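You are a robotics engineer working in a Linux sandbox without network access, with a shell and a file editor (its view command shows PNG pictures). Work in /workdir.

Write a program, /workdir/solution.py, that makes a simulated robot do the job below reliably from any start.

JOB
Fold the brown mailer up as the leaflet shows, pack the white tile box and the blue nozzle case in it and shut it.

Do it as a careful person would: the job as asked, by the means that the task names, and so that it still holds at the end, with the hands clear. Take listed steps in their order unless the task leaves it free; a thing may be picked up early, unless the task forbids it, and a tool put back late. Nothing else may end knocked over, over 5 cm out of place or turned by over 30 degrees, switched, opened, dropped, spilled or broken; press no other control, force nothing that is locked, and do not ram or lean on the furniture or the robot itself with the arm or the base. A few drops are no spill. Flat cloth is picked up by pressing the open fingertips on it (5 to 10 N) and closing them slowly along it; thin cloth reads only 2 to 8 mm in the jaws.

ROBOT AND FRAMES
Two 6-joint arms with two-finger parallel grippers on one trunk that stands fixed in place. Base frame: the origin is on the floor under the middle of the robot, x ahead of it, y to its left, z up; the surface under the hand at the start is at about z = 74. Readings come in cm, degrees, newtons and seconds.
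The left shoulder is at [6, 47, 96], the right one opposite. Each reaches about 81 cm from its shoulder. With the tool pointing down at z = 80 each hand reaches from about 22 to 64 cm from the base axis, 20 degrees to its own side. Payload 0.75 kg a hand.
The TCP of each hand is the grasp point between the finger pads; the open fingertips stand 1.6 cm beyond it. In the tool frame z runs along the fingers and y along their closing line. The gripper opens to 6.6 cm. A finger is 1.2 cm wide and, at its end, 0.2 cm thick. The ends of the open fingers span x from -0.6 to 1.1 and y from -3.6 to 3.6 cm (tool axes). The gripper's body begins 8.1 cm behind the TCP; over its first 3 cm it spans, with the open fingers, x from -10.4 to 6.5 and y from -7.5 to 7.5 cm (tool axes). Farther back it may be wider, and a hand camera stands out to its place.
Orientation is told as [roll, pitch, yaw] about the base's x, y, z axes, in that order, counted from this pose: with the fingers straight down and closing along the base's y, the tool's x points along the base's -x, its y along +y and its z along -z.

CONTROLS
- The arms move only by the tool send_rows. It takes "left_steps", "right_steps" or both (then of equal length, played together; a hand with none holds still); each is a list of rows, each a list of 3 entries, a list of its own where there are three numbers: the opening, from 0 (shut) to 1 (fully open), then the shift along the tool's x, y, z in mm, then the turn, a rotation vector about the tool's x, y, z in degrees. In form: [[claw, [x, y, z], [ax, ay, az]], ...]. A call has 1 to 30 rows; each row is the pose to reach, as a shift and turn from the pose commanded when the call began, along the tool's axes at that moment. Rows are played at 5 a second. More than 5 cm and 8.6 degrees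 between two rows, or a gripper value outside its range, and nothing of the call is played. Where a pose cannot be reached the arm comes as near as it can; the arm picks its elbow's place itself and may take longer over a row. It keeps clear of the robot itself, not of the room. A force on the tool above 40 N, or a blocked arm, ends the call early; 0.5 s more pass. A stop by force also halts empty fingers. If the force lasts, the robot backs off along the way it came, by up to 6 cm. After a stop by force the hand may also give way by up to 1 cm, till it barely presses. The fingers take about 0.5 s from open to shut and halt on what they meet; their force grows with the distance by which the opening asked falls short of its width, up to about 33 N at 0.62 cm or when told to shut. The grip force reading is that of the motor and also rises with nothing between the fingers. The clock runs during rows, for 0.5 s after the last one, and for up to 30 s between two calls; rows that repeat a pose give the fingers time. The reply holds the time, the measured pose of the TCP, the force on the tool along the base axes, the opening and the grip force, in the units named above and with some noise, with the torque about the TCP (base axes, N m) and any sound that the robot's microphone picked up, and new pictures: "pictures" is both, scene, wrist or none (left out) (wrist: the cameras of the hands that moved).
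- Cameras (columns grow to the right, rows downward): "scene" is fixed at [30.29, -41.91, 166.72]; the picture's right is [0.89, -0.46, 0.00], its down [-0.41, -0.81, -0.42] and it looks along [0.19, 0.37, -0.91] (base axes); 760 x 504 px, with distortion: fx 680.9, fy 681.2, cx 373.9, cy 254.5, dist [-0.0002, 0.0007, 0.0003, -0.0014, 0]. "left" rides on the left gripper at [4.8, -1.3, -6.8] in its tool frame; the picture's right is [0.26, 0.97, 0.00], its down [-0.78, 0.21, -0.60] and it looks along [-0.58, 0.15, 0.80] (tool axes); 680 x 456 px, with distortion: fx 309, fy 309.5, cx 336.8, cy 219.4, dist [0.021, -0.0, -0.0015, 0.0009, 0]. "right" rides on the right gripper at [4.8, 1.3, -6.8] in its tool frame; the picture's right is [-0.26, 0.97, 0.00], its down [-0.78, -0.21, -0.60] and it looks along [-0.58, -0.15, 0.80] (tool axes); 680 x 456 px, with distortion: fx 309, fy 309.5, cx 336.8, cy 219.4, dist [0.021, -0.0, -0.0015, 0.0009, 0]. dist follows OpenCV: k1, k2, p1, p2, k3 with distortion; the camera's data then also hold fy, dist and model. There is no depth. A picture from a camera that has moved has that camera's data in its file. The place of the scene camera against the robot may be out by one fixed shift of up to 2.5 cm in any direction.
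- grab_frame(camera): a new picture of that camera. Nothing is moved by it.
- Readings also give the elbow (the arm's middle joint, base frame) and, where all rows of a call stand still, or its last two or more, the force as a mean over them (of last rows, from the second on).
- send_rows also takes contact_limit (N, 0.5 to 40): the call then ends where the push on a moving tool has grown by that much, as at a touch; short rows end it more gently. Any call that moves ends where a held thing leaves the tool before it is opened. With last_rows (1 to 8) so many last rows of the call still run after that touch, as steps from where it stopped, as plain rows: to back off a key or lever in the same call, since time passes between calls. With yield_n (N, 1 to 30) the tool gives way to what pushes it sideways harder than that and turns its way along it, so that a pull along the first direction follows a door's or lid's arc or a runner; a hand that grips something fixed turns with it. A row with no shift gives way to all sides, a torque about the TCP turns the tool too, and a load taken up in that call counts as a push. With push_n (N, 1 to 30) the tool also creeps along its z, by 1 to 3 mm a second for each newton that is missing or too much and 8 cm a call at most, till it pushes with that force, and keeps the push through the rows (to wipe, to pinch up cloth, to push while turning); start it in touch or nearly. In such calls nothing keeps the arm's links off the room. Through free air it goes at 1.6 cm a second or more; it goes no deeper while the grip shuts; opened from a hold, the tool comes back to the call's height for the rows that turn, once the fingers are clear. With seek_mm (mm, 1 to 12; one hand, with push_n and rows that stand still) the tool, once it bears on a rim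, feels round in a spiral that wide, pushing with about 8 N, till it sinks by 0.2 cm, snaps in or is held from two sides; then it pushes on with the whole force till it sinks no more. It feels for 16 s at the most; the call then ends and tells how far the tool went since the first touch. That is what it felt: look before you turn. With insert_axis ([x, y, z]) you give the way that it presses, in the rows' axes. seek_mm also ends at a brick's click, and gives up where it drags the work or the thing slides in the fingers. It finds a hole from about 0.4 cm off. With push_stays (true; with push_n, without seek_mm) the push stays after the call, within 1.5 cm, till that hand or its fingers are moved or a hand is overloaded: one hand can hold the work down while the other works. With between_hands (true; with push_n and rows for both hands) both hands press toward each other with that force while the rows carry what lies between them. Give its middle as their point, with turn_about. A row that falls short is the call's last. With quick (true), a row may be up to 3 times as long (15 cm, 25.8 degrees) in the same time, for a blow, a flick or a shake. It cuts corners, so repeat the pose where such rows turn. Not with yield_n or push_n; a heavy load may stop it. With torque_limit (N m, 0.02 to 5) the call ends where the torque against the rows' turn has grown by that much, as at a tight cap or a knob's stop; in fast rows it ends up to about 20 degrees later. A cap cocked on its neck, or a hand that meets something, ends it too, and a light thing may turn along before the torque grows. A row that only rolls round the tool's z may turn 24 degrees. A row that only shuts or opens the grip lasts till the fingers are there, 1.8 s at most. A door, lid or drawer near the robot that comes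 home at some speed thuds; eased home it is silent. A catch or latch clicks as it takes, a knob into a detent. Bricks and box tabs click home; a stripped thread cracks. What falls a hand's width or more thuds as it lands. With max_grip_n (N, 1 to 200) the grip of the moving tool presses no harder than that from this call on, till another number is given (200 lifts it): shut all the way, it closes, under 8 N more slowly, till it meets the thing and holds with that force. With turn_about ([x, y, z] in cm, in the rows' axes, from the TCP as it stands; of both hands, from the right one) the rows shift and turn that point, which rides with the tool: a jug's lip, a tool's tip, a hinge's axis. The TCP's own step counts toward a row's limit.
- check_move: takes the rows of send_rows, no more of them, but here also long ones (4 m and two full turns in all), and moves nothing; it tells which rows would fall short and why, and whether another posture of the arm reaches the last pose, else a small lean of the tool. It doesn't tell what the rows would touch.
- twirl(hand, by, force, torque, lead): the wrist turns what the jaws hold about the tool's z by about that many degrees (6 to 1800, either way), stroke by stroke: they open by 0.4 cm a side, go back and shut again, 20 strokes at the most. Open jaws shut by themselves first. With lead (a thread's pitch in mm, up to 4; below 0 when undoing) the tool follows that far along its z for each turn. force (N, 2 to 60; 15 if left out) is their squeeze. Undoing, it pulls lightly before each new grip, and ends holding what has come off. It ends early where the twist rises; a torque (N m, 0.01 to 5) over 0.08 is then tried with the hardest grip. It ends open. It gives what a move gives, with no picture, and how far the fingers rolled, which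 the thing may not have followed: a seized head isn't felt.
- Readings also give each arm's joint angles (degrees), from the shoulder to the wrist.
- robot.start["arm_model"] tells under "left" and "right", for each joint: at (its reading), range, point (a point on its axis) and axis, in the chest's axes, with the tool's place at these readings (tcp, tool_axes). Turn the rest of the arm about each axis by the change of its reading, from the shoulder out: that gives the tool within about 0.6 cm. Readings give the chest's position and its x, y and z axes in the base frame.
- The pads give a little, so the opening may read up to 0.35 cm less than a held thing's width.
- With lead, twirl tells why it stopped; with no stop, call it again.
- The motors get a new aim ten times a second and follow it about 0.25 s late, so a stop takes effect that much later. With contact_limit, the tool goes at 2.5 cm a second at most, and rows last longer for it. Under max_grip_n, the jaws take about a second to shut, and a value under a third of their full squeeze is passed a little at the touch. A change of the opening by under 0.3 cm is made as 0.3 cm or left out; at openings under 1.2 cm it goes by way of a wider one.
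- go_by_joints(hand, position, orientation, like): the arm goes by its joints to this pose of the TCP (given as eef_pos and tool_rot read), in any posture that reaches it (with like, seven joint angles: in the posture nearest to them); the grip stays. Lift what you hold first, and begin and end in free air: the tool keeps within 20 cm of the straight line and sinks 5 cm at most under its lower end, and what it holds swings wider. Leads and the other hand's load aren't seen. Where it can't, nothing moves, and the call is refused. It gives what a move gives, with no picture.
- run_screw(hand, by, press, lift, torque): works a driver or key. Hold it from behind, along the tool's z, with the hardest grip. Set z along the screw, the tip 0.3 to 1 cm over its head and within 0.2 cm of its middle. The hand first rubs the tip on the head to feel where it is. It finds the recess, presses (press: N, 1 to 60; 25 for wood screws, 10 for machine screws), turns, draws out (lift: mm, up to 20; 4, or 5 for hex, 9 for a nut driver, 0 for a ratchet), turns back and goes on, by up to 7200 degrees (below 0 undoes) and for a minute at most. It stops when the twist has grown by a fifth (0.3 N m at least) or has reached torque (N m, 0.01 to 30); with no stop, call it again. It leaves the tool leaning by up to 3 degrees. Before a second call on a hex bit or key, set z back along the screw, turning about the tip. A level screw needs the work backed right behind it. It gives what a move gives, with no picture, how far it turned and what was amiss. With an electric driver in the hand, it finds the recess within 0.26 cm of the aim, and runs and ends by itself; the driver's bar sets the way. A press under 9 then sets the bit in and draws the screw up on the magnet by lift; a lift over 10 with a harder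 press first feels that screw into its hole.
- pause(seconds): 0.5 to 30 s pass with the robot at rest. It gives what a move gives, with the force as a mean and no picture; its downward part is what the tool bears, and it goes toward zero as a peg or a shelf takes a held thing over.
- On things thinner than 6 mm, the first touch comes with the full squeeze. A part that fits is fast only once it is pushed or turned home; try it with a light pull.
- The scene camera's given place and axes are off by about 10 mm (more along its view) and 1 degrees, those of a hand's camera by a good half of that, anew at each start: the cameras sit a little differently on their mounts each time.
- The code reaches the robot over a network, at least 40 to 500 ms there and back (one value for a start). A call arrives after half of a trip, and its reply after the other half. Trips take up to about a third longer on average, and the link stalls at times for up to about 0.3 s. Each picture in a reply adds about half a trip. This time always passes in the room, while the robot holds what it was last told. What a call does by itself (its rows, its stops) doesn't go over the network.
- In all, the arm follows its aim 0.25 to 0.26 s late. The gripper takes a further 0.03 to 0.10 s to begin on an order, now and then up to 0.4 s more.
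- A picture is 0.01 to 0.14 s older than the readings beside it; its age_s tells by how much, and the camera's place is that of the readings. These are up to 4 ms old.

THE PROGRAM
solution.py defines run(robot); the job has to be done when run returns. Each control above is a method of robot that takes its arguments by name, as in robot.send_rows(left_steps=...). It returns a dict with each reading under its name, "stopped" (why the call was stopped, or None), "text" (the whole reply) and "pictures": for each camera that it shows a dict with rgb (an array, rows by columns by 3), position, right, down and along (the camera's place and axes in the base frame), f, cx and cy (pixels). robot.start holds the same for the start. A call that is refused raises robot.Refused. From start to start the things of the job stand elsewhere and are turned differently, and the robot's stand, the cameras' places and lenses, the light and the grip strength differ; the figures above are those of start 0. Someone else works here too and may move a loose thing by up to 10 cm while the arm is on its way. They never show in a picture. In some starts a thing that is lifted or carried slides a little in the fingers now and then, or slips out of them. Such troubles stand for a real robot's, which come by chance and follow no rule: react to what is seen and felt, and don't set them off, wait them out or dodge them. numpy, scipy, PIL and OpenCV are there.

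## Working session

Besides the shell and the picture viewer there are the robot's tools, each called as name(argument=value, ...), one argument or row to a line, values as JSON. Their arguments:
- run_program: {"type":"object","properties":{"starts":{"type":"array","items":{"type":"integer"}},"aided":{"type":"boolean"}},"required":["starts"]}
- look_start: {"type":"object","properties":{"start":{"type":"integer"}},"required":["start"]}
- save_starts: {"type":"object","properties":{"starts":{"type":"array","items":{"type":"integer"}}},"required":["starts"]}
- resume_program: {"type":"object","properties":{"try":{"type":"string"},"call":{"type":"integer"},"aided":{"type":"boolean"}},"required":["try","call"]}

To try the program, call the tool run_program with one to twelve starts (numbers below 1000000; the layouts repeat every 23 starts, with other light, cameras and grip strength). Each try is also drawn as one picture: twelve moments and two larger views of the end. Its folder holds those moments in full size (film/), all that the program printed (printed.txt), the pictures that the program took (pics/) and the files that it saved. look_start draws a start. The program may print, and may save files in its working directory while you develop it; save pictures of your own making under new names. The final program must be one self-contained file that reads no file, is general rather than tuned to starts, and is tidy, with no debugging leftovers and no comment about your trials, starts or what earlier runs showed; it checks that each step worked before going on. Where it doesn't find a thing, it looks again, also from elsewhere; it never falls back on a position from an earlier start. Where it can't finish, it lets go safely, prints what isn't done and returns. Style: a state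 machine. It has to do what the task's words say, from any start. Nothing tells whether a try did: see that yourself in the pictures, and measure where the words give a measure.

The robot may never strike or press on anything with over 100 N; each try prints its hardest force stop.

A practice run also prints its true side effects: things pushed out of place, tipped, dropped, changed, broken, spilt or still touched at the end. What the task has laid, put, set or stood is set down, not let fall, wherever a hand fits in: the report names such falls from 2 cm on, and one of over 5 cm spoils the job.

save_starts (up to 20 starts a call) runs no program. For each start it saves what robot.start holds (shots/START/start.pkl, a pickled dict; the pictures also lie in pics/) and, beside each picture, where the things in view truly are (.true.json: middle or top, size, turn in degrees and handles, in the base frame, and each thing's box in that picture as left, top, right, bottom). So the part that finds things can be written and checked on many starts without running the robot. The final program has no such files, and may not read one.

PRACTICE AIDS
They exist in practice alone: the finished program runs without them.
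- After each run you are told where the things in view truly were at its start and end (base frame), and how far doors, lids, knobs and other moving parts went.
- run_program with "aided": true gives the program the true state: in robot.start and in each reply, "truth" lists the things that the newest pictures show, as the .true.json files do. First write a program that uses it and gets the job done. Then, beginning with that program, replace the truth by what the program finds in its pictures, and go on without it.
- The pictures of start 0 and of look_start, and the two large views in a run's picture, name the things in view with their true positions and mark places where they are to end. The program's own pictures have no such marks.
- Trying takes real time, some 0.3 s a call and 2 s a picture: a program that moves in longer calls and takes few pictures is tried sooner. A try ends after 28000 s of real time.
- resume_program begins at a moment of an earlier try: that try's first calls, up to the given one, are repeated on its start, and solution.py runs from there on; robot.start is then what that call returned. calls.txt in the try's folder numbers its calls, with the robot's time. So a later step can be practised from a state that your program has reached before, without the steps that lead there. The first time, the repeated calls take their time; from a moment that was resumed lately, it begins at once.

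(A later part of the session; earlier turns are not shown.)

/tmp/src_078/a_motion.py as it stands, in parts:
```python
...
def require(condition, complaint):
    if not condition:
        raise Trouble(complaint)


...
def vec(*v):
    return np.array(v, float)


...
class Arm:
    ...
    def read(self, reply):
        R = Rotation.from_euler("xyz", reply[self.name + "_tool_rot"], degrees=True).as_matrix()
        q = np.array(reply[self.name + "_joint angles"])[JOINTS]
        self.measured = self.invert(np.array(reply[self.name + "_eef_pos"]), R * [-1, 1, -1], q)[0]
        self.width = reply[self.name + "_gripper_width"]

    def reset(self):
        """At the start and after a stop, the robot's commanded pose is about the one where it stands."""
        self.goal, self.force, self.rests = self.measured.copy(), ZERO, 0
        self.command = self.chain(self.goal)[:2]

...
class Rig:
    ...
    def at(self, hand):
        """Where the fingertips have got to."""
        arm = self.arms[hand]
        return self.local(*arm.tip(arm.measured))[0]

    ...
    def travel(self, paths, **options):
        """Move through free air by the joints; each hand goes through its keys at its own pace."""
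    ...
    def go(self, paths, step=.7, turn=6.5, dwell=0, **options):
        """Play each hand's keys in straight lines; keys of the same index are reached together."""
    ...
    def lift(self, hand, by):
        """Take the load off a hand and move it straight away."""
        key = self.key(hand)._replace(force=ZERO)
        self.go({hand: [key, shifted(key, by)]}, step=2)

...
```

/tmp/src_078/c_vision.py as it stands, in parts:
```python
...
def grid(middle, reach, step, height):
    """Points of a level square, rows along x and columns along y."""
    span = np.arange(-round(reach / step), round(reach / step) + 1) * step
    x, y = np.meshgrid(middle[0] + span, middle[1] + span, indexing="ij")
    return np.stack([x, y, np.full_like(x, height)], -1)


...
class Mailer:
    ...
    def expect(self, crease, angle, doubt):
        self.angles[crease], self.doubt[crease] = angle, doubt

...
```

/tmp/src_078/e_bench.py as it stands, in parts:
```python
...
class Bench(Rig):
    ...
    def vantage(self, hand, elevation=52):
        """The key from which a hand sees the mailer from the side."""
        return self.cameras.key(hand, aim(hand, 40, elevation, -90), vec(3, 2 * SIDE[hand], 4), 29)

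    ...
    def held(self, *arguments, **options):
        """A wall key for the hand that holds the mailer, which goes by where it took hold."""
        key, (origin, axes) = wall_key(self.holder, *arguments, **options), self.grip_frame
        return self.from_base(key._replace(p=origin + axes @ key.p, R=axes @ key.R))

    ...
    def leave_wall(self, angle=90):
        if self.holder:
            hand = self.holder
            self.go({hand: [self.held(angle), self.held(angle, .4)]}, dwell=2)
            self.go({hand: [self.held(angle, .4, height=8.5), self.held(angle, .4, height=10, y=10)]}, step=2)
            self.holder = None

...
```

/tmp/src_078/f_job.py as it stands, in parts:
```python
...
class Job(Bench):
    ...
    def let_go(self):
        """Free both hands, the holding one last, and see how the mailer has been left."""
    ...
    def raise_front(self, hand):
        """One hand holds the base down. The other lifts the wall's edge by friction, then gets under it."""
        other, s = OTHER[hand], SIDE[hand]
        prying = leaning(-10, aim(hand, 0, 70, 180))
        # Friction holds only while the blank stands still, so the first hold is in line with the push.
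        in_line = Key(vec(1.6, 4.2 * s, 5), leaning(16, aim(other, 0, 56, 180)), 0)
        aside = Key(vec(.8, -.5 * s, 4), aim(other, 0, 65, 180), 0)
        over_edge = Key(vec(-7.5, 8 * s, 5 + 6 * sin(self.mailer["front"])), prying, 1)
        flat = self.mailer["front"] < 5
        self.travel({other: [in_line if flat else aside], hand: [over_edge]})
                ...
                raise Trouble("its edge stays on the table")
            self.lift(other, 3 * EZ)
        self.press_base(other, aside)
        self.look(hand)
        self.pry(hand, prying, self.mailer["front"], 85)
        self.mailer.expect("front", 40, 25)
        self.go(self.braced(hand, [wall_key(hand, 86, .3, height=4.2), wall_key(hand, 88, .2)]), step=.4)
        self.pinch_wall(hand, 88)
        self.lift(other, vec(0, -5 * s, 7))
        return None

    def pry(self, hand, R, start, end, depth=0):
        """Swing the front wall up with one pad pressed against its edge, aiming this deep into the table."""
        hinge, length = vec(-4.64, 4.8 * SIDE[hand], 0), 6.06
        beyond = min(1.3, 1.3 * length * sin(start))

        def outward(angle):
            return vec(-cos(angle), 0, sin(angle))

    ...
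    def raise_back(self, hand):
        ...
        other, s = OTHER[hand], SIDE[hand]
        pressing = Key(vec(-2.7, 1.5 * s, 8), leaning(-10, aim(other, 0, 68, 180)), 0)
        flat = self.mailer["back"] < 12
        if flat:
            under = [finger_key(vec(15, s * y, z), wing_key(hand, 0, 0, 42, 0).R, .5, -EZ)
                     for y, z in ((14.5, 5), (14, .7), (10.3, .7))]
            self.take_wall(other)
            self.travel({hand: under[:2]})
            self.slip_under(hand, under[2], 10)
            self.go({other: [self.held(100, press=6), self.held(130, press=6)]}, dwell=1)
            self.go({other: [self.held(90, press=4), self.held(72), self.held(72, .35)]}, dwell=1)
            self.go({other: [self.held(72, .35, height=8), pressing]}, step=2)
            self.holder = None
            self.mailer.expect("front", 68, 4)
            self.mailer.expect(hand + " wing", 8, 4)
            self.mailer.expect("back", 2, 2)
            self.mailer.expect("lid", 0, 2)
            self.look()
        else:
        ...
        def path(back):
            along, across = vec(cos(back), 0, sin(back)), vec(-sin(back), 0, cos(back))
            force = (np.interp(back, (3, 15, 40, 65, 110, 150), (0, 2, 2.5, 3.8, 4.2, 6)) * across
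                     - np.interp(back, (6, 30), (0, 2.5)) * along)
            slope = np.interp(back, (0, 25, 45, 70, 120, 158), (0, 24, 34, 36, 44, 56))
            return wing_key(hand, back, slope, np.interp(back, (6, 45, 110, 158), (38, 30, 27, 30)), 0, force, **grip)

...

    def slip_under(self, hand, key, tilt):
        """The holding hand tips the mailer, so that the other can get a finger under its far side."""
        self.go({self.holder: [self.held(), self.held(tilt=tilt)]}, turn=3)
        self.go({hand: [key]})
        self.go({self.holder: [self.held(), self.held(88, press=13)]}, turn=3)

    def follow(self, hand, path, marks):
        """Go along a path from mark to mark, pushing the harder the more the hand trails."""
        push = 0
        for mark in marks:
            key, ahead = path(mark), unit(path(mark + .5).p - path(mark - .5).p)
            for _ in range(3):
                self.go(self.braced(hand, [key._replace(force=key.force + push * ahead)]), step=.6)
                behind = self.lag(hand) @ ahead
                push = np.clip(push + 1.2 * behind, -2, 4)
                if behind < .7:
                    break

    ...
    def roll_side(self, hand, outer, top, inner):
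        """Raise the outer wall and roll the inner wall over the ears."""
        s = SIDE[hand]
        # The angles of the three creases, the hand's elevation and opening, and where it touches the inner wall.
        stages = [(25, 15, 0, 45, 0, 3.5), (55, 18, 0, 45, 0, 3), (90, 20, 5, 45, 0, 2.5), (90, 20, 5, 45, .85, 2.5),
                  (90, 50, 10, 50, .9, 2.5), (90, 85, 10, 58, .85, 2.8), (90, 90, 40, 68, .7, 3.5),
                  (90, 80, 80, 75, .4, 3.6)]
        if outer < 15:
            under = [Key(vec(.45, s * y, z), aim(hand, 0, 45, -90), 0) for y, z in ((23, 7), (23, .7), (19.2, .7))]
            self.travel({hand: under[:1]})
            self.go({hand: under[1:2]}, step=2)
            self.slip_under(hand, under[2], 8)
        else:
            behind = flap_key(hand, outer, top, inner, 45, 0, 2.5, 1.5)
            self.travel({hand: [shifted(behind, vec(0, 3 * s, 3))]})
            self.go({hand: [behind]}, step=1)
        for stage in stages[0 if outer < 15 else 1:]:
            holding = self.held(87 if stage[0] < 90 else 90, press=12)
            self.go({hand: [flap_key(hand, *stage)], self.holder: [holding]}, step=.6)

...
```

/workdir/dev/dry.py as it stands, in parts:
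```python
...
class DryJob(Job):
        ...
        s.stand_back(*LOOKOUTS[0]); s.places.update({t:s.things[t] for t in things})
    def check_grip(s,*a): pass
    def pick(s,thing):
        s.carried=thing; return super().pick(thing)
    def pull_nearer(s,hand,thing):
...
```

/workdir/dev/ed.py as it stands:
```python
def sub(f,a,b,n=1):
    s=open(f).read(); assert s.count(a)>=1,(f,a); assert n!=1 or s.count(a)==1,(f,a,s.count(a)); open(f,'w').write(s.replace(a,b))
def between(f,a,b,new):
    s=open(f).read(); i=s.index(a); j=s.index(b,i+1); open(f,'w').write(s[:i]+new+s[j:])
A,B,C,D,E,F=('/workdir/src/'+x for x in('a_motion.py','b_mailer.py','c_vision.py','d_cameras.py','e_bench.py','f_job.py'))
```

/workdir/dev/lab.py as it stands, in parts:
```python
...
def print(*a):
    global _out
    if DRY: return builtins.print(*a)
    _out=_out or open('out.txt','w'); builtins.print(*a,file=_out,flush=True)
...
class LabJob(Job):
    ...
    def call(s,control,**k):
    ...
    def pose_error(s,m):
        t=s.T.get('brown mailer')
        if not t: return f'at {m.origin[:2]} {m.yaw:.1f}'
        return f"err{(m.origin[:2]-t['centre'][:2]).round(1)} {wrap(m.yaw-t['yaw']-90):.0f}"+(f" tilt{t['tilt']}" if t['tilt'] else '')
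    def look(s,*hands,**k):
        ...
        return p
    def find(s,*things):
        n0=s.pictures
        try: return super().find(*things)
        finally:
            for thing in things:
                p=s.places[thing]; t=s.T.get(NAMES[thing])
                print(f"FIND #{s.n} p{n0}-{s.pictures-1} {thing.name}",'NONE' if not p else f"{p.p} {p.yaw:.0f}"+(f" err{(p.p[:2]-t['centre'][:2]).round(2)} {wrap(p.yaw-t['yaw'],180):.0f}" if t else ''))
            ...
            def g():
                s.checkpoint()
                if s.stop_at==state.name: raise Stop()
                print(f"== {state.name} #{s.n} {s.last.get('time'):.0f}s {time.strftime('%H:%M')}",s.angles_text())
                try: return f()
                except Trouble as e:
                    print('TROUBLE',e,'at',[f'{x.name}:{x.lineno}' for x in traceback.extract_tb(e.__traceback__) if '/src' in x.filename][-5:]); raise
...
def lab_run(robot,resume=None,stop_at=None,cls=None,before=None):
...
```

View /tmp/a.png

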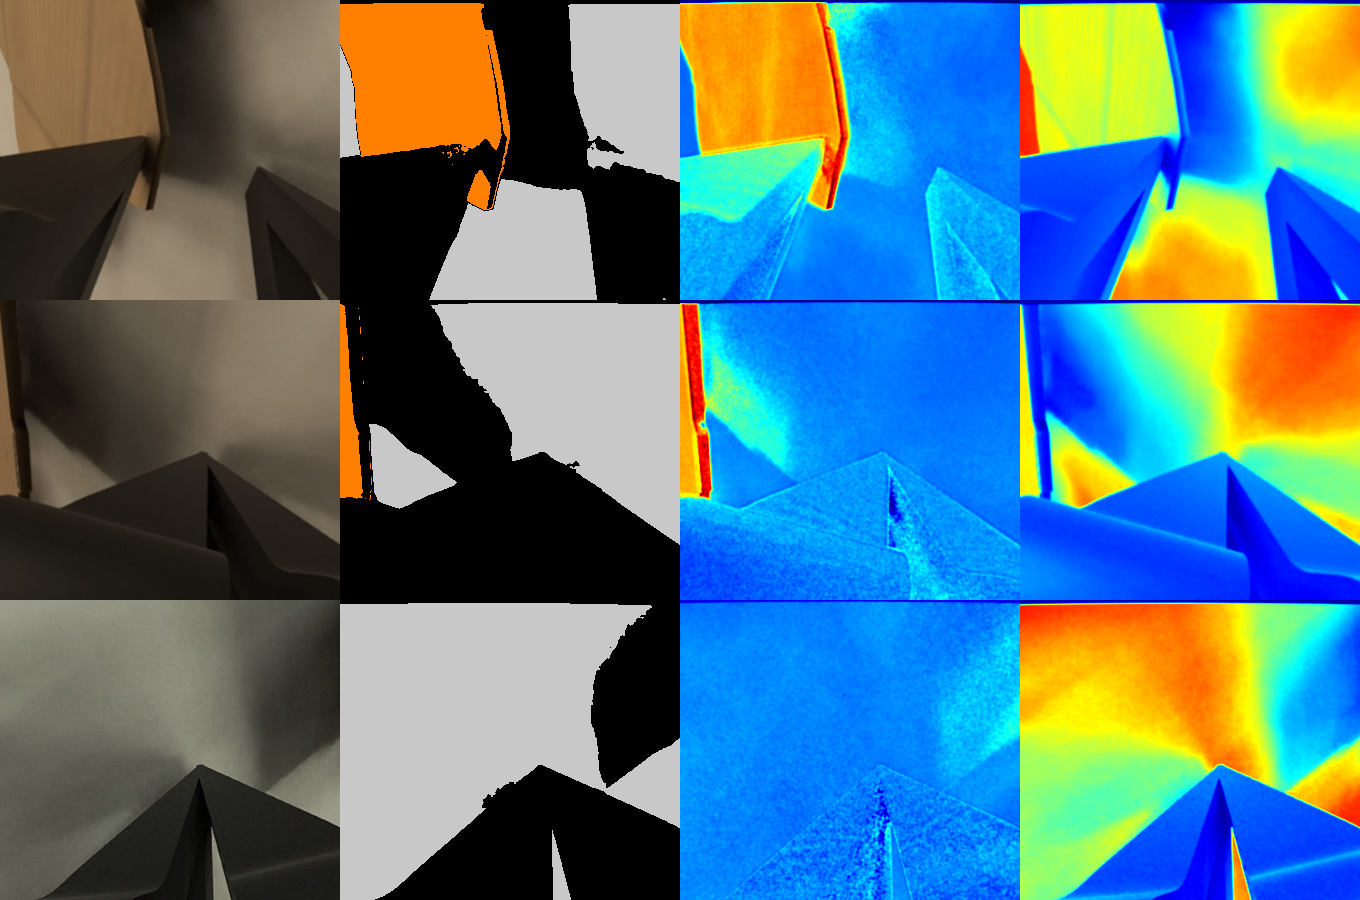

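```bash
cd /workdir; python3 - <<'EOF'
import sys; sys.path.insert(0,'dev')
from ed import *
between(F,'    def slip_under(','    def follow(','''    def slip_under(self, hand, edge, key, tilt):
        """The holding hand tips the mailer, so that the other can get a finger under its far edge."""
        self.go({self.holder: [self.held(), self.held(tilt=tilt)]}, turn=3)
        lifted = self.sees_gap(hand, edge)
        if lifted:
            self.go({hand: [key]})
        self.go({self.holder: [self.held(), self.held(88, press=13)]}, turn=3)
        require(lifted, "tipping the mailer has not lifted its edge")

    def sees_gap(self, hand, edge):
        """Whether a hand's camera sees through under the card, a little above where a point of its edge lay."""
        view = self.cameras.view(hand)
        gap = grid(self.origin + self.axes @ edge, .3, .1, self.origin[2] + 1.4)
        return view.at(view.card, gap).mean() < .5

''')
sub(F,'self.slip_under(hand, under[2], 10)','self.slip_under(hand, vec(15.5, 12.3 * s, 0), under[2], 10)')
sub(F,'self.slip_under(hand, under[2], 8)','self.slip_under(hand, vec(0, 21.05 * s, 0), under[2], 8)')
sub('dev/dry.py',"    def check_grip(s,*a): pass\n","    def check_grip(s,*a): pass\n    def sees_gap(s,*a): return True\n")
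sub('dev/lab.py',"    def find(s,*things):\n","""    def sees_gap(s,hand,edge):
        views=[]; real=s.cameras.view
        def spy(c): views.append(real(c)); return views[-1]
        s.cameras.view=spy
        try: ok=super().sees_gap(hand,edge)
        finally: del s.cameras.view
        v=views[0]; print('GAP',hand,ok,f'p{v.number}',' '.join(f"{z:.1f}:{v.at(v.card,grid(s.origin+s.axes@edge,.3,.1,s.origin[2]+z)).mean():.1f}" for z in np.arange(.2,4.5,.4)),s.pose_error(s.mailer))
        return ok
    def find(s,*things):
""")
EOF
cat > solution.py <<'EOF'
import sys; sys.path.insert(0,'/workdir/dev')
from lab import *
def before(g):
    for a in g.arms.values(): a.read(g.robot.start); a.reset()
    g.arms['left'].grip=.5; g.arms['right'].grip=0
    g.call('grab_frame',camera='scene'); m=g.T['brown mailer']; print('truth',m, 'model',g.origin,g.mailer.yaw)
    print('left',g.at('left'),'right',g.at('right'))
    ok=g.sees_gap('left',vec(15.5,12.3,0))
    g.go({g.holder: [g.held(), g.held(88, press=13)]}, turn=3)
    g.let_go()
def run(robot): lab_run(robot,resume=('079_start113',146),stop_at='RIGHT_EARS',before=before)
EOF
```

```text
(no output)
```

resume_program(
  try="078_start113",
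  call=151,
  aided=true,
)

```text
start 113: the program ran to its end; ended at 361 s after 92 calls; force stops 0; side effects: none; picture: runs/085_start113/film.png
truly, at the start (base frame, cm): brown mailer middle [38.8, -25.5, 74.1], turned -75.0 degrees; white tile box middle [54.4, 12.9, 74.8], turned -83.0 degrees; brown mailer inside top [39.2, -25.4, 74.3], turned -75.0 degrees; blue nozzle case middle [50.3, -38.6, 74.9], turned -85.0 degrees; brown mailer left inner wall middle [34.2, -8.0, 74.1], turned to -0.0 degrees (shut 90.0, open 0.0); brown mailer left wall top middle [35.1, -11.2, 74.1], turned to -0.0 degrees (shut 90.0, open 0.0); brown mailer right front ear middle [34.1, -37.1, 74.1], turned to -0.0 degrees (shut 90.0, open 0.0); brown mailer front wall middle [31.4, -27.5, 74.1], turned to 0.0 degrees (shut 90.0, open 0.0); brown mailer left outer wall middle [35.9, -14.5, 74.1], turned to -0.0 degrees (shut 90.0, open 0.0); brown mailer right outer wall middle [41.7, -36.6, 74.1], turned to -0.0 degrees (shut 90.0, open 0.0); brown mailer left front ear middle [29.0, -17.8, 74.1], turned to -0.0 degrees (shut 90.0, open 0.0); brown mailer right wall top middle [42.6, -39.8, 74.1], turned to -0.0 degrees (shut 90.0, open 0.0); brown mailer right inner wall middle [43.4, -43.0, 74.1], turned to -0.0 degrees (shut 90.0, open 0.0); brown mailer left back ear middle [43.6, -13.9, 74.1], turned to 0.0 degrees (shut 90.0, open 0.0); brown mailer right back ear middle [48.7, -33.3, 74.1], turned to 0.0 degrees (shut 90.0, open 0.0); brown mailer back wall middle [46.3, -23.6, 74.1], turned to -0.0 degrees (shut 90.0, open 0.0)
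truly, at the end (base frame, cm): brown mailer middle [38.0, -0.3, 74.2], turned -88.0 degrees; white tile box middle [53.4, 32.2, 74.8], turned -25.0 degrees; brown mailer inside top [38.4, -0.3, 74.3], turned -88.0 degrees; blue nozzle case middle [53.2, -40.0, 74.9], turned -156.0 degrees; brown mailer left inner wall middle [37.3, 17.8, 74.2], turned to 0.0 degrees (shut 90.0, open 0.0); brown mailer right inner wall middle [38.7, -18.3, 74.3], turned to 0.1 degrees (shut 90.0, open 0.0); brown mailer right front ear middle [31.9, -10.5, 76.4], turned to -0.0 degrees (shut 90.0, open 0.0); brown mailer left wall top middle [37.5, 14.5, 74.2], turned to 0.1 degrees (shut 90.0, open 0.0); brown mailer left front ear middle [31.2, 9.5, 76.4], turned to 0.0 degrees (shut 90.0, open 0.0); brown mailer right wall top middle [38.6, -15.0, 74.2], turned to 0.8 degrees (shut 90.0, open 0.0); brown mailer right outer wall middle [38.5, -11.7, 74.2], turned to 0.1 degrees (shut 90.0, open 0.0); brown mailer left outer wall middle [37.6, 11.1, 74.2], turned to 0.0 degrees (shut 90.0, open 0.0); brown mailer left back ear middle [45.2, 10.0, 74.2], turned to 1.2 degrees (shut 90.0, open 0.0); brown mailer right back ear middle [45.9, -10.0, 74.2], turned to 1.4 degrees (shut 90.0, open 0.0); brown mailer front wall middle [31.5, -0.5, 76.5], turned to 50.1 degrees (shut 90.0, open 0.0); brown mailer left lid wing middle [52.8, 9.7, 74.2], turned to 1.2 degrees (shut 90.0, open 0.0)
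truly, parts that move: brown mailer left inner wall turns from 90 (shut) to 0 (open) degrees: -0 at the start, -0 to -0 on the way, 0 at the end; brown mailer left wall top turns from 90 (shut) to 0 (open) degrees: -0 at the start, -0 to 0.2 on the way, 0.1 at the end; brown mailer right front ear turns from 90 (shut) to 0 (open) degrees: -0 at the start, -0 to -0 on the way, -0 at the end; brown mailer front wall turns from 90 (shut) to 0 (open) degrees: 0 at the start, 0 to 87.3 on the way, 50.1 at the end; brown mailer left outer wall turns from 90 (shut) to 0 (open) degrees: -0 at the start, -0 to 0.8 on the way, 0 at the end; brown mailer right outer wall turns from 90 (shut) to 0 (open) degrees: -0 at the start, -0 to 3.4 on the way, 0.1 at the end; brown mailer left front ear turns from 90 (shut) to 0 (open) degrees: -0 at the start, -0 to -0 on the way, 0 at the end; brown mailer right wall top turns from 90 (shut) to 0 (open) degrees: -0 at the start, -0 to 1.1 on the way, 0.8 at the end
```

```bash
cd /workdir; cut -c1-210 runs/085_start113/out.txt
```

```text
truth {'name': 'brown mailer', 'centre': [36.0, -1.2, 74.4], 'size': [16.6, 9.3, 0.3], 'yaw': -90.0, 'tilt': 2, 'foot_top_z': [74.0, 74.8]} model [36.12 -0.22 74.  ] 0.2022295406917915
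left [15.94 12.81  1.82] right [-4.41 -5.36  4.53]
GAP left True p0 0.2:0.0 0.6:0.0 1.0:0.0 1.4:0.3 1.8:0.8 2.2:1.0 2.6:1.0 3.0:1.0 3.4:1.0 3.8:0.2 4.2:0.1 err[0.1 1. ] 0 tilt2
 #149 220s  |r[-4.8 -5.4  4.2] d[-0.1 -0.6  0.3] F[5 7 7] w0.24 |err[0.3 1. ] 1 F=86
 #150 222s withdraw:210<let_go:96 |l[16.  12.8  1.8] d[-0.  0. -0.] F[10 -4 -6] w4.32 |err[0.3 1. ] 1 F=86
 #151 224s withdraw:211<let_go:96 |l[15.8 17.2 11.7] d[-0.2 -0.1 -0.3] F[ 2  0 -7] w4.32 |err[0.3 1. ] 1 F=86
 #152 225s withdraw:210<let_go:96 |r[-4.9 -5.2  4.9] d[-0.   0.2  0.7] F[ 9  9 -5] w1.24 |err[-2.4  0.9] -2 F=51
 #153 227s withdraw:211<let_go:96 |r[-5.1 -7.4 12.7] d[ 0.1 -0.   0.7] F[ 1  0 -8] w1.24 |err[-2.4  0.9] -2 F=49
 #154 231s inspect:135<let_go:102 |l[ 2.7 14.  19. ] d[-0.2 -0.1 -0.1] F[ 7 -4 -4] w6.6 |r[  3.  -14.5  19.7] d[ 0.1 -0.5  0.5] F[-11  -4  -1] w6.6 |err[-2.4  0.9] -2 F=49
LOOK #157 p1 inspect:136<let_go:102 lr err[ 0.6 -0.1] -0 mis[0, 0, 1] F=50/49 (0.5s)
== BACK #157 231s 06:23 F=49
 #158 237s take_wall:178<raise_back:336 |r[-9.6 -4.8  8.4] d[-0.2 -0.   0. ] F[ 9  9 -5] w3.32 |err[ 0.6 -0.1] -0 F=49
LOOK #159 p4 take_wall:179<raise_back:336  err[ 0.6 -0.1] -0 mis[0] F=49/49 (0.1s)
 #160 239s take_wall:182<raise_back:336 |r[-6.3 -4.7  3.5] d[0.2 0.1 0.1] F[-6 -6  3] w1.28 |err[-0.9 -0.2] -2 F=49
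 #161 241s pinch:146<pinch_wall:167 |r[-5.3 -4.4  4.1] d[1.2 0.4 0.8] F[ 0 -2  4] w0.56 |err[-0.8 -0.1] 1 F=66
 #162 242s pinch_wall:168<take_wall:183 |r[-4.5 -4.5  4.4] d[0.1 0.3 0.5] F[-5 -1 17] w0.4 |err[-0.7 -0.1] 1 F=78
 #163 244s take_wall:187<raise_back:336 |r[-4.  -4.6  4.4] d[0.6 0.2 0.6] F[-1 -1  7] w0.24 |err[-0.5 -0.1] 1 F=86
 #164 246s take_wall:189<raise_back:336 |r[-7.  -3.6  4.4] d[ 0.8 -0.3  0.6] F[ 7  8 10] w0.24 |err[ 2.2 -0.7] 4 F=85
LOOK #165 p5 take_wall:192<raise_back:336  err[ 0.5 -0.1] 0 mis[0] F=90/85 (0.1s)
 #166 248s raise_back:337 |l[15.5 12.7  1.7] d[ 0.  -0.2 -0.3] F[-9  3  4] w3.28 |err[ 0.5 -0.1] -1 F=84
 #167 250s slip_under:386<raise_back:338 |r[-5.7 -5.   4.8] d[0.1 0.  0.4] F[ 7  9 -4] w0.24 |err[ 1.6 -0.2] -4 tilt4 F=87
GAP left False p6 0.2:0.0 0.6:0.3 1.0:0.8 1.4:1.0 1.8:1.0 2.2:0.8 2.6:0.6 3.0:0.4 3.4:0.2 3.8:0.0 4.2:0.0 err[ 1.6 -0.2] -3 tilt4
 #169 252s slip_under:390<raise_back:338 |r[-5.9 -4.3  4.4] d[0.1 0.1 0.6] F[ 5  9 12] w0.24 |err[ 1.4 -0.5] -1 F=85
TROUBLE tipping the mailer has not lifted its edge at ['<lambda>:58', 'raise_back:338', 'slip_under:391', 'require:25']
Could not fold the back wall up: tipping the mailer has not lifted its edge.
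 #170 254s withdraw:210<let_go:96 |l[15.6 12.5  1.8] d[ 0.1 -0.2  0.1] F[-7  4  6] w4.28 |err[ 1.4 -0.5] -2 F=84
 #171 256s withdraw:211<let_go:96 |l[15.5 17.4 11.7] d[ 0.   0.2 -0.3] F[ 2 -1 -8] w4.32 |err[ 1.5 -0.5] -2 F=84
 #172 257s withdraw:210<let_go:96 |r[-6.2 -4.6  4.1] d[-0.2 -0.3 -0.2] F[ 3  3 -7] w1.24 |err[-0.8 -0.5] -5 F=52
 #173 259s withdraw:211<let_go:96 |r[-6.1 -6.4 12.1] d[ 0.1 -0.1  0.1] F[ 0  1 -7] w1.24 |err[-0.9 -0.4] -5 F=50
 #174 263s inspect:135<let_go:102 |l[ 3.  14.1 18.9] d[ 0.1 -0.  -0.1] F[ 2 -1 -6] w6.6 |r[  2.9 -14.1  19.2] d[ 0.  -0.1  0. ] F[-11  -5  -1] w6.56 |err[-0.9 -0.4] -5 F=50
LOOK #177 p7 inspect:136<let_go:102 lr err[ 0.5 -0.1] -0 mis[0, 1, 1] F=50/50 (0.5s)
== BACK #177 263s 06:25 F=50
 #178 268s take_wall:178<raise_back:336 |r[-9.6 -4.8  8.4] d[-0.2 -0.   0.1] F[ 7  9 -5] w3.28 |err[ 0.5 -0.1] -0 F=50
LOOK #179 p10 take_wall:179<raise_back:336  err[ 0.5 -0. ] -0 mis[0] F=50/50 (0.1s)
 #180 271s take_wall:182<raise_back:336 |r[-6.2 -4.5  3.6] d[0.3 0.3 0.2] F[-4 -4  2] w1.28 |err[-1.1 -0.3] -1 F=50
 #181 272s pinch:146<pinch_wall:167 |r[-5.3 -4.4  4.1] d[1.2 0.4 0.8] F[1 0 6] w0.6 |err[-1.1 -0.2] 1 F=63
 #182 274s pinch_wall:168<take_wall:183 |r[-4.5 -4.4  4.4] d[0.2 0.4 0.6] F[-7 -3 17] w0.44 |err[-1.  -0.1] 1 F=76
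 #183 276s take_wall:187<raise_back:336 |r[-3.8 -4.5  4.6] d[0.8 0.3 0.7] F[-4 -5  7] w0.28 |err[-0.8 -0.1] 1 F=85
 #184 278s take_wall:189<raise_back:336 |r[-6.9 -4.3  4.5] d[ 0.7 -0.1  0.7] F[7 8 8] w0.28 |err[1.9 0.1] 4 F=84
LOOK #185 p11 take_wall:192<raise_back:336  err[ 0.6 -0.1] -0 mis[0] F=90/84 (0.1s)
 #186 280s raise_back:337 |l[15.4 12.9  2.1] d[-0.   0.   0.1] F[-10   3   4] w3.32 |err[ 0.6 -0. ] -0 F=84
 #187 282s slip_under:386<raise_back:338 |r[-5.7 -5.   4.9] d[0.1 0.1 0.5] F[ 8  8 -3] w0.24 |err[ 1.6 -0. ] -2 tilt4 F=87
GAP left False p12 0.2:0.0 0.6:0.0 1.0:0.4 1.4:0.9 1.8:1.0 2.2:0.9 2.6:0.7 3.0:0.5 3.4:0.3 3.8:0.0 4.2:0.0 err[ 1.6 -0. ] -2 tilt4
 #189 284s slip_under:390<raise_back:338 |r[-5.8 -4.3  4.5] d[0.2 0.1 0.6] F[ 5  8 14] w0.24 |err[ 1.2 -0.3] -0 F=84
TROUBLE tipping the mailer has not lifted its edge at ['<lambda>:58', 'raise_back:338', 'slip_under:391', 'require:25']
Could not fold the back wall up: tipping the mailer has not lifted its edge.
 #190 285s withdraw:210<let_go:96 |l[15.4 12.9  2. ] d[ 0. -0. -0.] F[-5  2  4] w4.32 |err[ 1.2 -0.3] -0 F=84
 #191 287s withdraw:211<let_go:96 |l[15.5 17.6 11.8] d[ 0.   0.2 -0.2] F[ 1 -1 -8] w4.32 |err[ 1.2 -0.3] -0 F=84
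 #192 288s withdraw:210<let_go:96 |r[-5.9 -4.6  4. ] d[-0.2 -0.3 -0.4] F[ 0  0 -7] w1.24 |err[-1.  -0.3] -3 F=53
 #193 290s withdraw:211<let_go:96 |r[-5.9 -6.3 12.2] d[0.1 0.1 0.2] F[ 0  1 -8] w1.24 |err[-1.1 -0.3] -3 F=50
 #194 294s inspect:135<let_go:102 |l[ 2.9 14.4 19.3] d[-0.   0.2  0.2] F[ 0 -1 -4] w6.6 |r[  3.1 -14.   19.2] d[0.2 0.  0. ] F[-10  -6  -1] w6.56 |err[-1.1 -0.3] -3 F=50
LOOK #197 p13 inspect:136<let_go:102 lr err[ 0.5 -0.1] 0 mis[0, 0, 1] F=50/50 (0.8s)
== BACK #197 294s 06:27 F=50
 #198 300s take_wall:178<raise_back:336 |r[-9.5 -5.   8.3] d[-0.1 -0.2 -0.1] F[ 7 10 -5] w3.28 |err[ 0.5 -0.1] 0 F=50
LOOK #199 p16 take_wall:179<raise_back:336  err[ 0.6 -0.1] 0 mis[0] F=50/50 (0.1s)
 #200 302s take_wall:182<raise_back:336 |r[-6.3 -4.6  3.5] d[0.2 0.2 0.2] F[-4 -4  3] w1.28 |err[-0.8 -0.2] -2 F=50
 #201 304s pinch:146<pinch_wall:167 |r[-5.2 -4.4  4.2] d[1.3 0.4 0.9] F[5 1 8] w0.4 |err[-0.6 -0.1] 2 F=71
 #202 306s pinch_wall:168<take_wall:183 |r[-4.4 -4.4  4.4] d[0.2 0.4 0.6] F[-6 -3 19] w0.32 |err[-0.5 -0. ] 2 F=81
 #203 307s take_wall:187<raise_back:336 |r[-4.2 -4.4  4.5] d[0.4 0.4 0.6] F[-6 -6  7] w0.28 |err[-0.5 -0. ] 2 F=85
 #204 309s take_wall:189<raise_back:336 |r[-7.2 -4.5  4.4] d[ 0.6 -0.3  0.6] F[1 1 8] w0.28 |err[2.3 0.2] 3 F=82
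LOOK #205 p17 take_wall:192<raise_back:336  err[ 0.5 -0.1] 0 mis[0] F=90/82! (0.1s)
 #206 311s raise_back:337 |l[15.5 12.8  1.9] d[ 0.  -0.1  0. ] F[-6  3  4] w3.32 |err[ 0.5 -0. ] -1 F=82
 #207 313s slip_under:386<raise_back:338 |r[-5.8 -4.8  4.7] d[0.1 0.2 0.3] F[ 7  8 -3] w0.24 |err[ 1.5 -0.1] -2 tilt4 F=87
GAP left False p18 0.2:0.0 0.6:0.0 1.0:0.2 1.4:0.6 1.8:1.0 2.2:1.0 2.6:0.9 3.0:0.6 3.4:0.4 3.8:0.0 4.2:0.0 err[ 1.5 -0.1] -2 tilt4
 #209 315s slip_under:390<raise_back:338 |r[-6.  -4.3  4.3] d[0.  0.1 0.5] F[ 2  7 11] w0.28 |err[ 1.2 -0.3] 0 F=83
TROUBLE tipping the mailer has not lifted its edge at ['<lambda>:58', 'raise_back:338', 'slip_under:391', 'require:25']
Could not fold the back wall up: tipping the mailer has not lifted its edge.
 #210 316s withdraw:210<let_go:96 |l[15.6 12.8  1.8] d[ 0.1 -0.  -0.1] F[-12   4   5] w4.32 |err[ 1.2 -0.3] 0 F=83
 #211 319s withdraw:211<let_go:96 |l[15.5 17.5 11.6] d[ 0.   0.2 -0.4] F[ 3 -2 -7] w4.32 |err[ 1.3 -0.3] 0 F=83
 #212 320s withdraw:210<let_go:96 |r[-6.3 -4.6  3.9] d[-0.3 -0.3 -0.4] F[ 0  1 -6] w1.28 |err[-0.8 -0.2] -4 F=52
 #213 322s withdraw:211<let_go:96 |r[-6.3 -6.3 12.1] d[ 0.  -0.   0.1] F[ 0  1 -8] w1.28 |err[-1.  -0.2] -4 F=50
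 #214 326s inspect:135<let_go:102 |l[ 2.8 14.3 19.1] d[-0.1  0.1  0. ] F[ 4 -3 -6] w6.6 |r[  3.  -13.8  19.2] d[0.1 0.2 0. ] F[-11  -5  -2] w6.56 |err[-1.  -0.2] -4 F=50
LOOK #217 p19 inspect:136<let_go:102 lr err[ 0.5 -0.1] 0 mis[0, 1, 1] F=50/50 (0.8s)
== BACK #217 326s 06:28 F=50
 #218 332s take_wall:178<raise_back:336 |r[-9.4 -4.8  8.4] d[-0.   0.   0.1] F[ 7  9 -4] w3.28 |err[ 0.5 -0.1] 0 F=50
LOOK #219 p22 take_wall:179<raise_back:336  err[ 0.5 -0.1] 0 mis[0] F=50/50 (0.1s)
 #220 334s take_wall:182<raise_back:336 |r[-6.3 -4.5  3.4] d[0.2 0.3 0.1] F[-6 -5  3] w1.32 |err[-0.8 -0.3] -1 F=50
 #221 336s pinch:146<pinch_wall:167 |r[-5.2 -4.3  4.2] d[1.3 0.5 0.8] F[ 2 -1  8] w0.4 |err[-0.6 -0.1] 2 F=70
 #222 338s pinch_wall:168<take_wall:183 |r[-4.5 -4.4  4.4] d[0.2 0.4 0.5] F[-6 -3 18] w0.32 |err[-0.5 -0.1] 2 F=81
 #223 338s take_wall:187<raise_back:336 |r[-4.2 -4.4  4.4] d[0.4 0.4 0.6] F[-5 -4  7] w0.28 |err[-0.5 -0.1] 1 F=85
 #224 340s take_wall:189<raise_back:336 |r[-7.  -4.2  4.3] d[ 0.6 -0.1  0.5] F[5 5 7] w0.32 |err[1.9 0. ] 4 F=82
LOOK #225 p23 take_wall:192<raise_back:336  err[ 0.5 -0.1] -0 mis[0] F=90/82! (0.1s)
 #226 343s raise_back:337 |l[15.5 12.9  2. ] d[ 0.1 -0.   0. ] F[-3  1  4] w3.32 |err[ 0.6 -0.1] -0 F=82
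 #227 345s slip_under:386<raise_back:338 |r[-5.8 -5.   4.7] d[0.  0.1 0.3] F[ 7  8 -5] w0.24 |err[1.6 0.1] -2 tilt4 F=87
GAP left False p24 0.2:0.0 0.6:0.0 1.0:0.3 1.4:0.7 1.8:1.0 2.2:0.8 2.6:0.6 3.0:0.4 3.4:0.2 3.8:0.0 4.2:0.0 err[1.6 0.1] -2 tilt4
 #229 347s slip_under:390<raise_back:338 |r[-6.1 -4.3  4.3] d[-0.1  0.1  0.4] F[ 5  9 12] w0.28 |err[ 1.4 -0.3] -0 F=83
TROUBLE tipping the mailer has not lifted its edge at ['<lambda>:58', 'raise_back:338', 'slip_under:391', 'require:25']
Could not fold the back wall up: tipping the mailer has not lifted its edge.
 #230 348s withdraw:210<let_go:96 |l[15.7 12.8  1.9] d[ 0.1 -0.1 -0. ] F[-12   3   5] w4.32 |err[ 1.4 -0.3] -0 F=83
 #231 351s withdraw:211<let_go:96 |l[15.5 17.5 11.6] d[-0.1  0.2 -0.4] F[ 2 -1 -7] w4.32 |err[ 1.4 -0.3] -0 F=83
 #232 352s withdraw:210<let_go:96 |r[-6.4 -4.7  3.8] d[-0.3 -0.4 -0.4] F[ 2  1 -7] w1.28 |err[-0.  -0.2] -3 tilt1 F=57
 #233 354s withdraw:211<let_go:96 |r[-6.2 -6.4 12.2] d[ 0.1 -0.   0.2] F[ 1  2 -8] w1.28 |err[-0.6 -0.2] -3 F=50
 #234 358s inspect:135<let_go:102 |l[ 2.8 14.2 19. ] d[-0.   0.1 -0. ] F[ 2 -2 -6] w6.6 |r[  2.9 -14.1  19.2] d[-0.  -0.1  0. ] F[-11  -4  -2] w6.6 |err[-0.6 -0.2] -3 F=50
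LOOK #237 p25 inspect:136<let_go:102 lr err[ 0.6 -0.1] 0 mis[0, 0, 1] F=50/50 (0.7s)
 #238 361s stand_back:139 |l[-9.3 32.7 26.2] d[0.  0.  0.2] F[ 7 -3  3] w6.6 |r[-11.9 -31.2  26.2] d[-0.2  0.   0.2] F[7 2 3] w6.6 |err[ 0.6 -0.1] 0 F=50
Not done: fold the back wall up; fold the right ears in; fold the left ears in; fold and lock the left side wall; set the back wall upright; fold and lock the right side wall; press both side walls home; pack t
== END #238 361.3s BACK tries {'CLEAR': 2, 'CENTRE': 2, 'BACK': 5} F=50 cpu 6 rss 135 06:30
```

View /workdir/runs/085_start113/film.png

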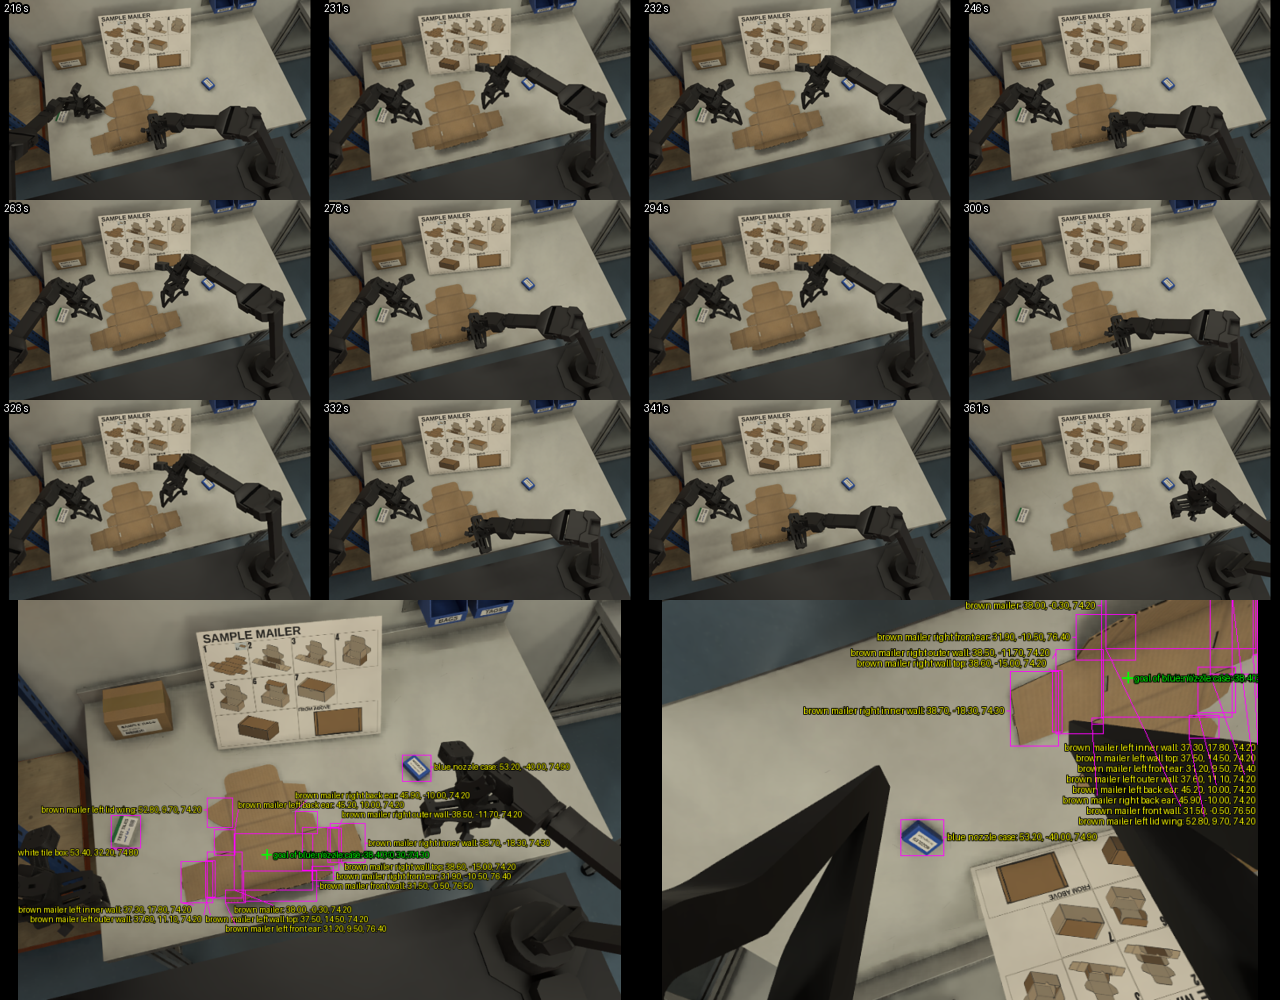

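```bash
cd /workdir; python3 - <<'EOF'
import sys; sys.path.insert(0,'dev')
from ed import *
sub(F,'''        self.lift(other, vec(0, -5 * s, 7))
        return None
''','''        self.lift(other, vec(0, -5 * s, 7))
        self.travel({other: [self.vantage(other)]})
        self.go({hand: [self.held(100, press=6), self.held(130, press=6)]}, dwell=1)
        self.go({hand: [self.held(90, press=4)]})
        self.leave_wall(72)
        self.mailer.expect("front", 68, 8)
        self.look(other)
        require(self.mailer["front"] > 58, "it has sprung back")
        return None
''')
sub(F,'''        """One hand holds the base down. The other lifts the wall's edge by friction, then gets under it."""''',
'''        """One hand holds the base down. The other lifts the wall's edge by friction and bends it past upright."""''')
sub(F,'''            self.go({other: [self.held(100, press=6), self.held(130, press=6)]}, dwell=1)
''','')
EOF
python3 dev/dry.py RIGHT_EARS 3 2>&1 | sed -n '/== FRONT/,$p' | cut -c1-200
cat > solution.py <<'EOF'
import sys; sys.path.insert(0,'/workdir/dev')
from lab import *
def run(robot): lab_run(robot,stop_at='RIGHT_EARS')
EOF
```

```text
== FRONT 153s calls 52 pics 44
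== BACK 217s calls 76 pics 51
   end RIGHT_EARS t=276 workplace [36.1  0. ] 0
```

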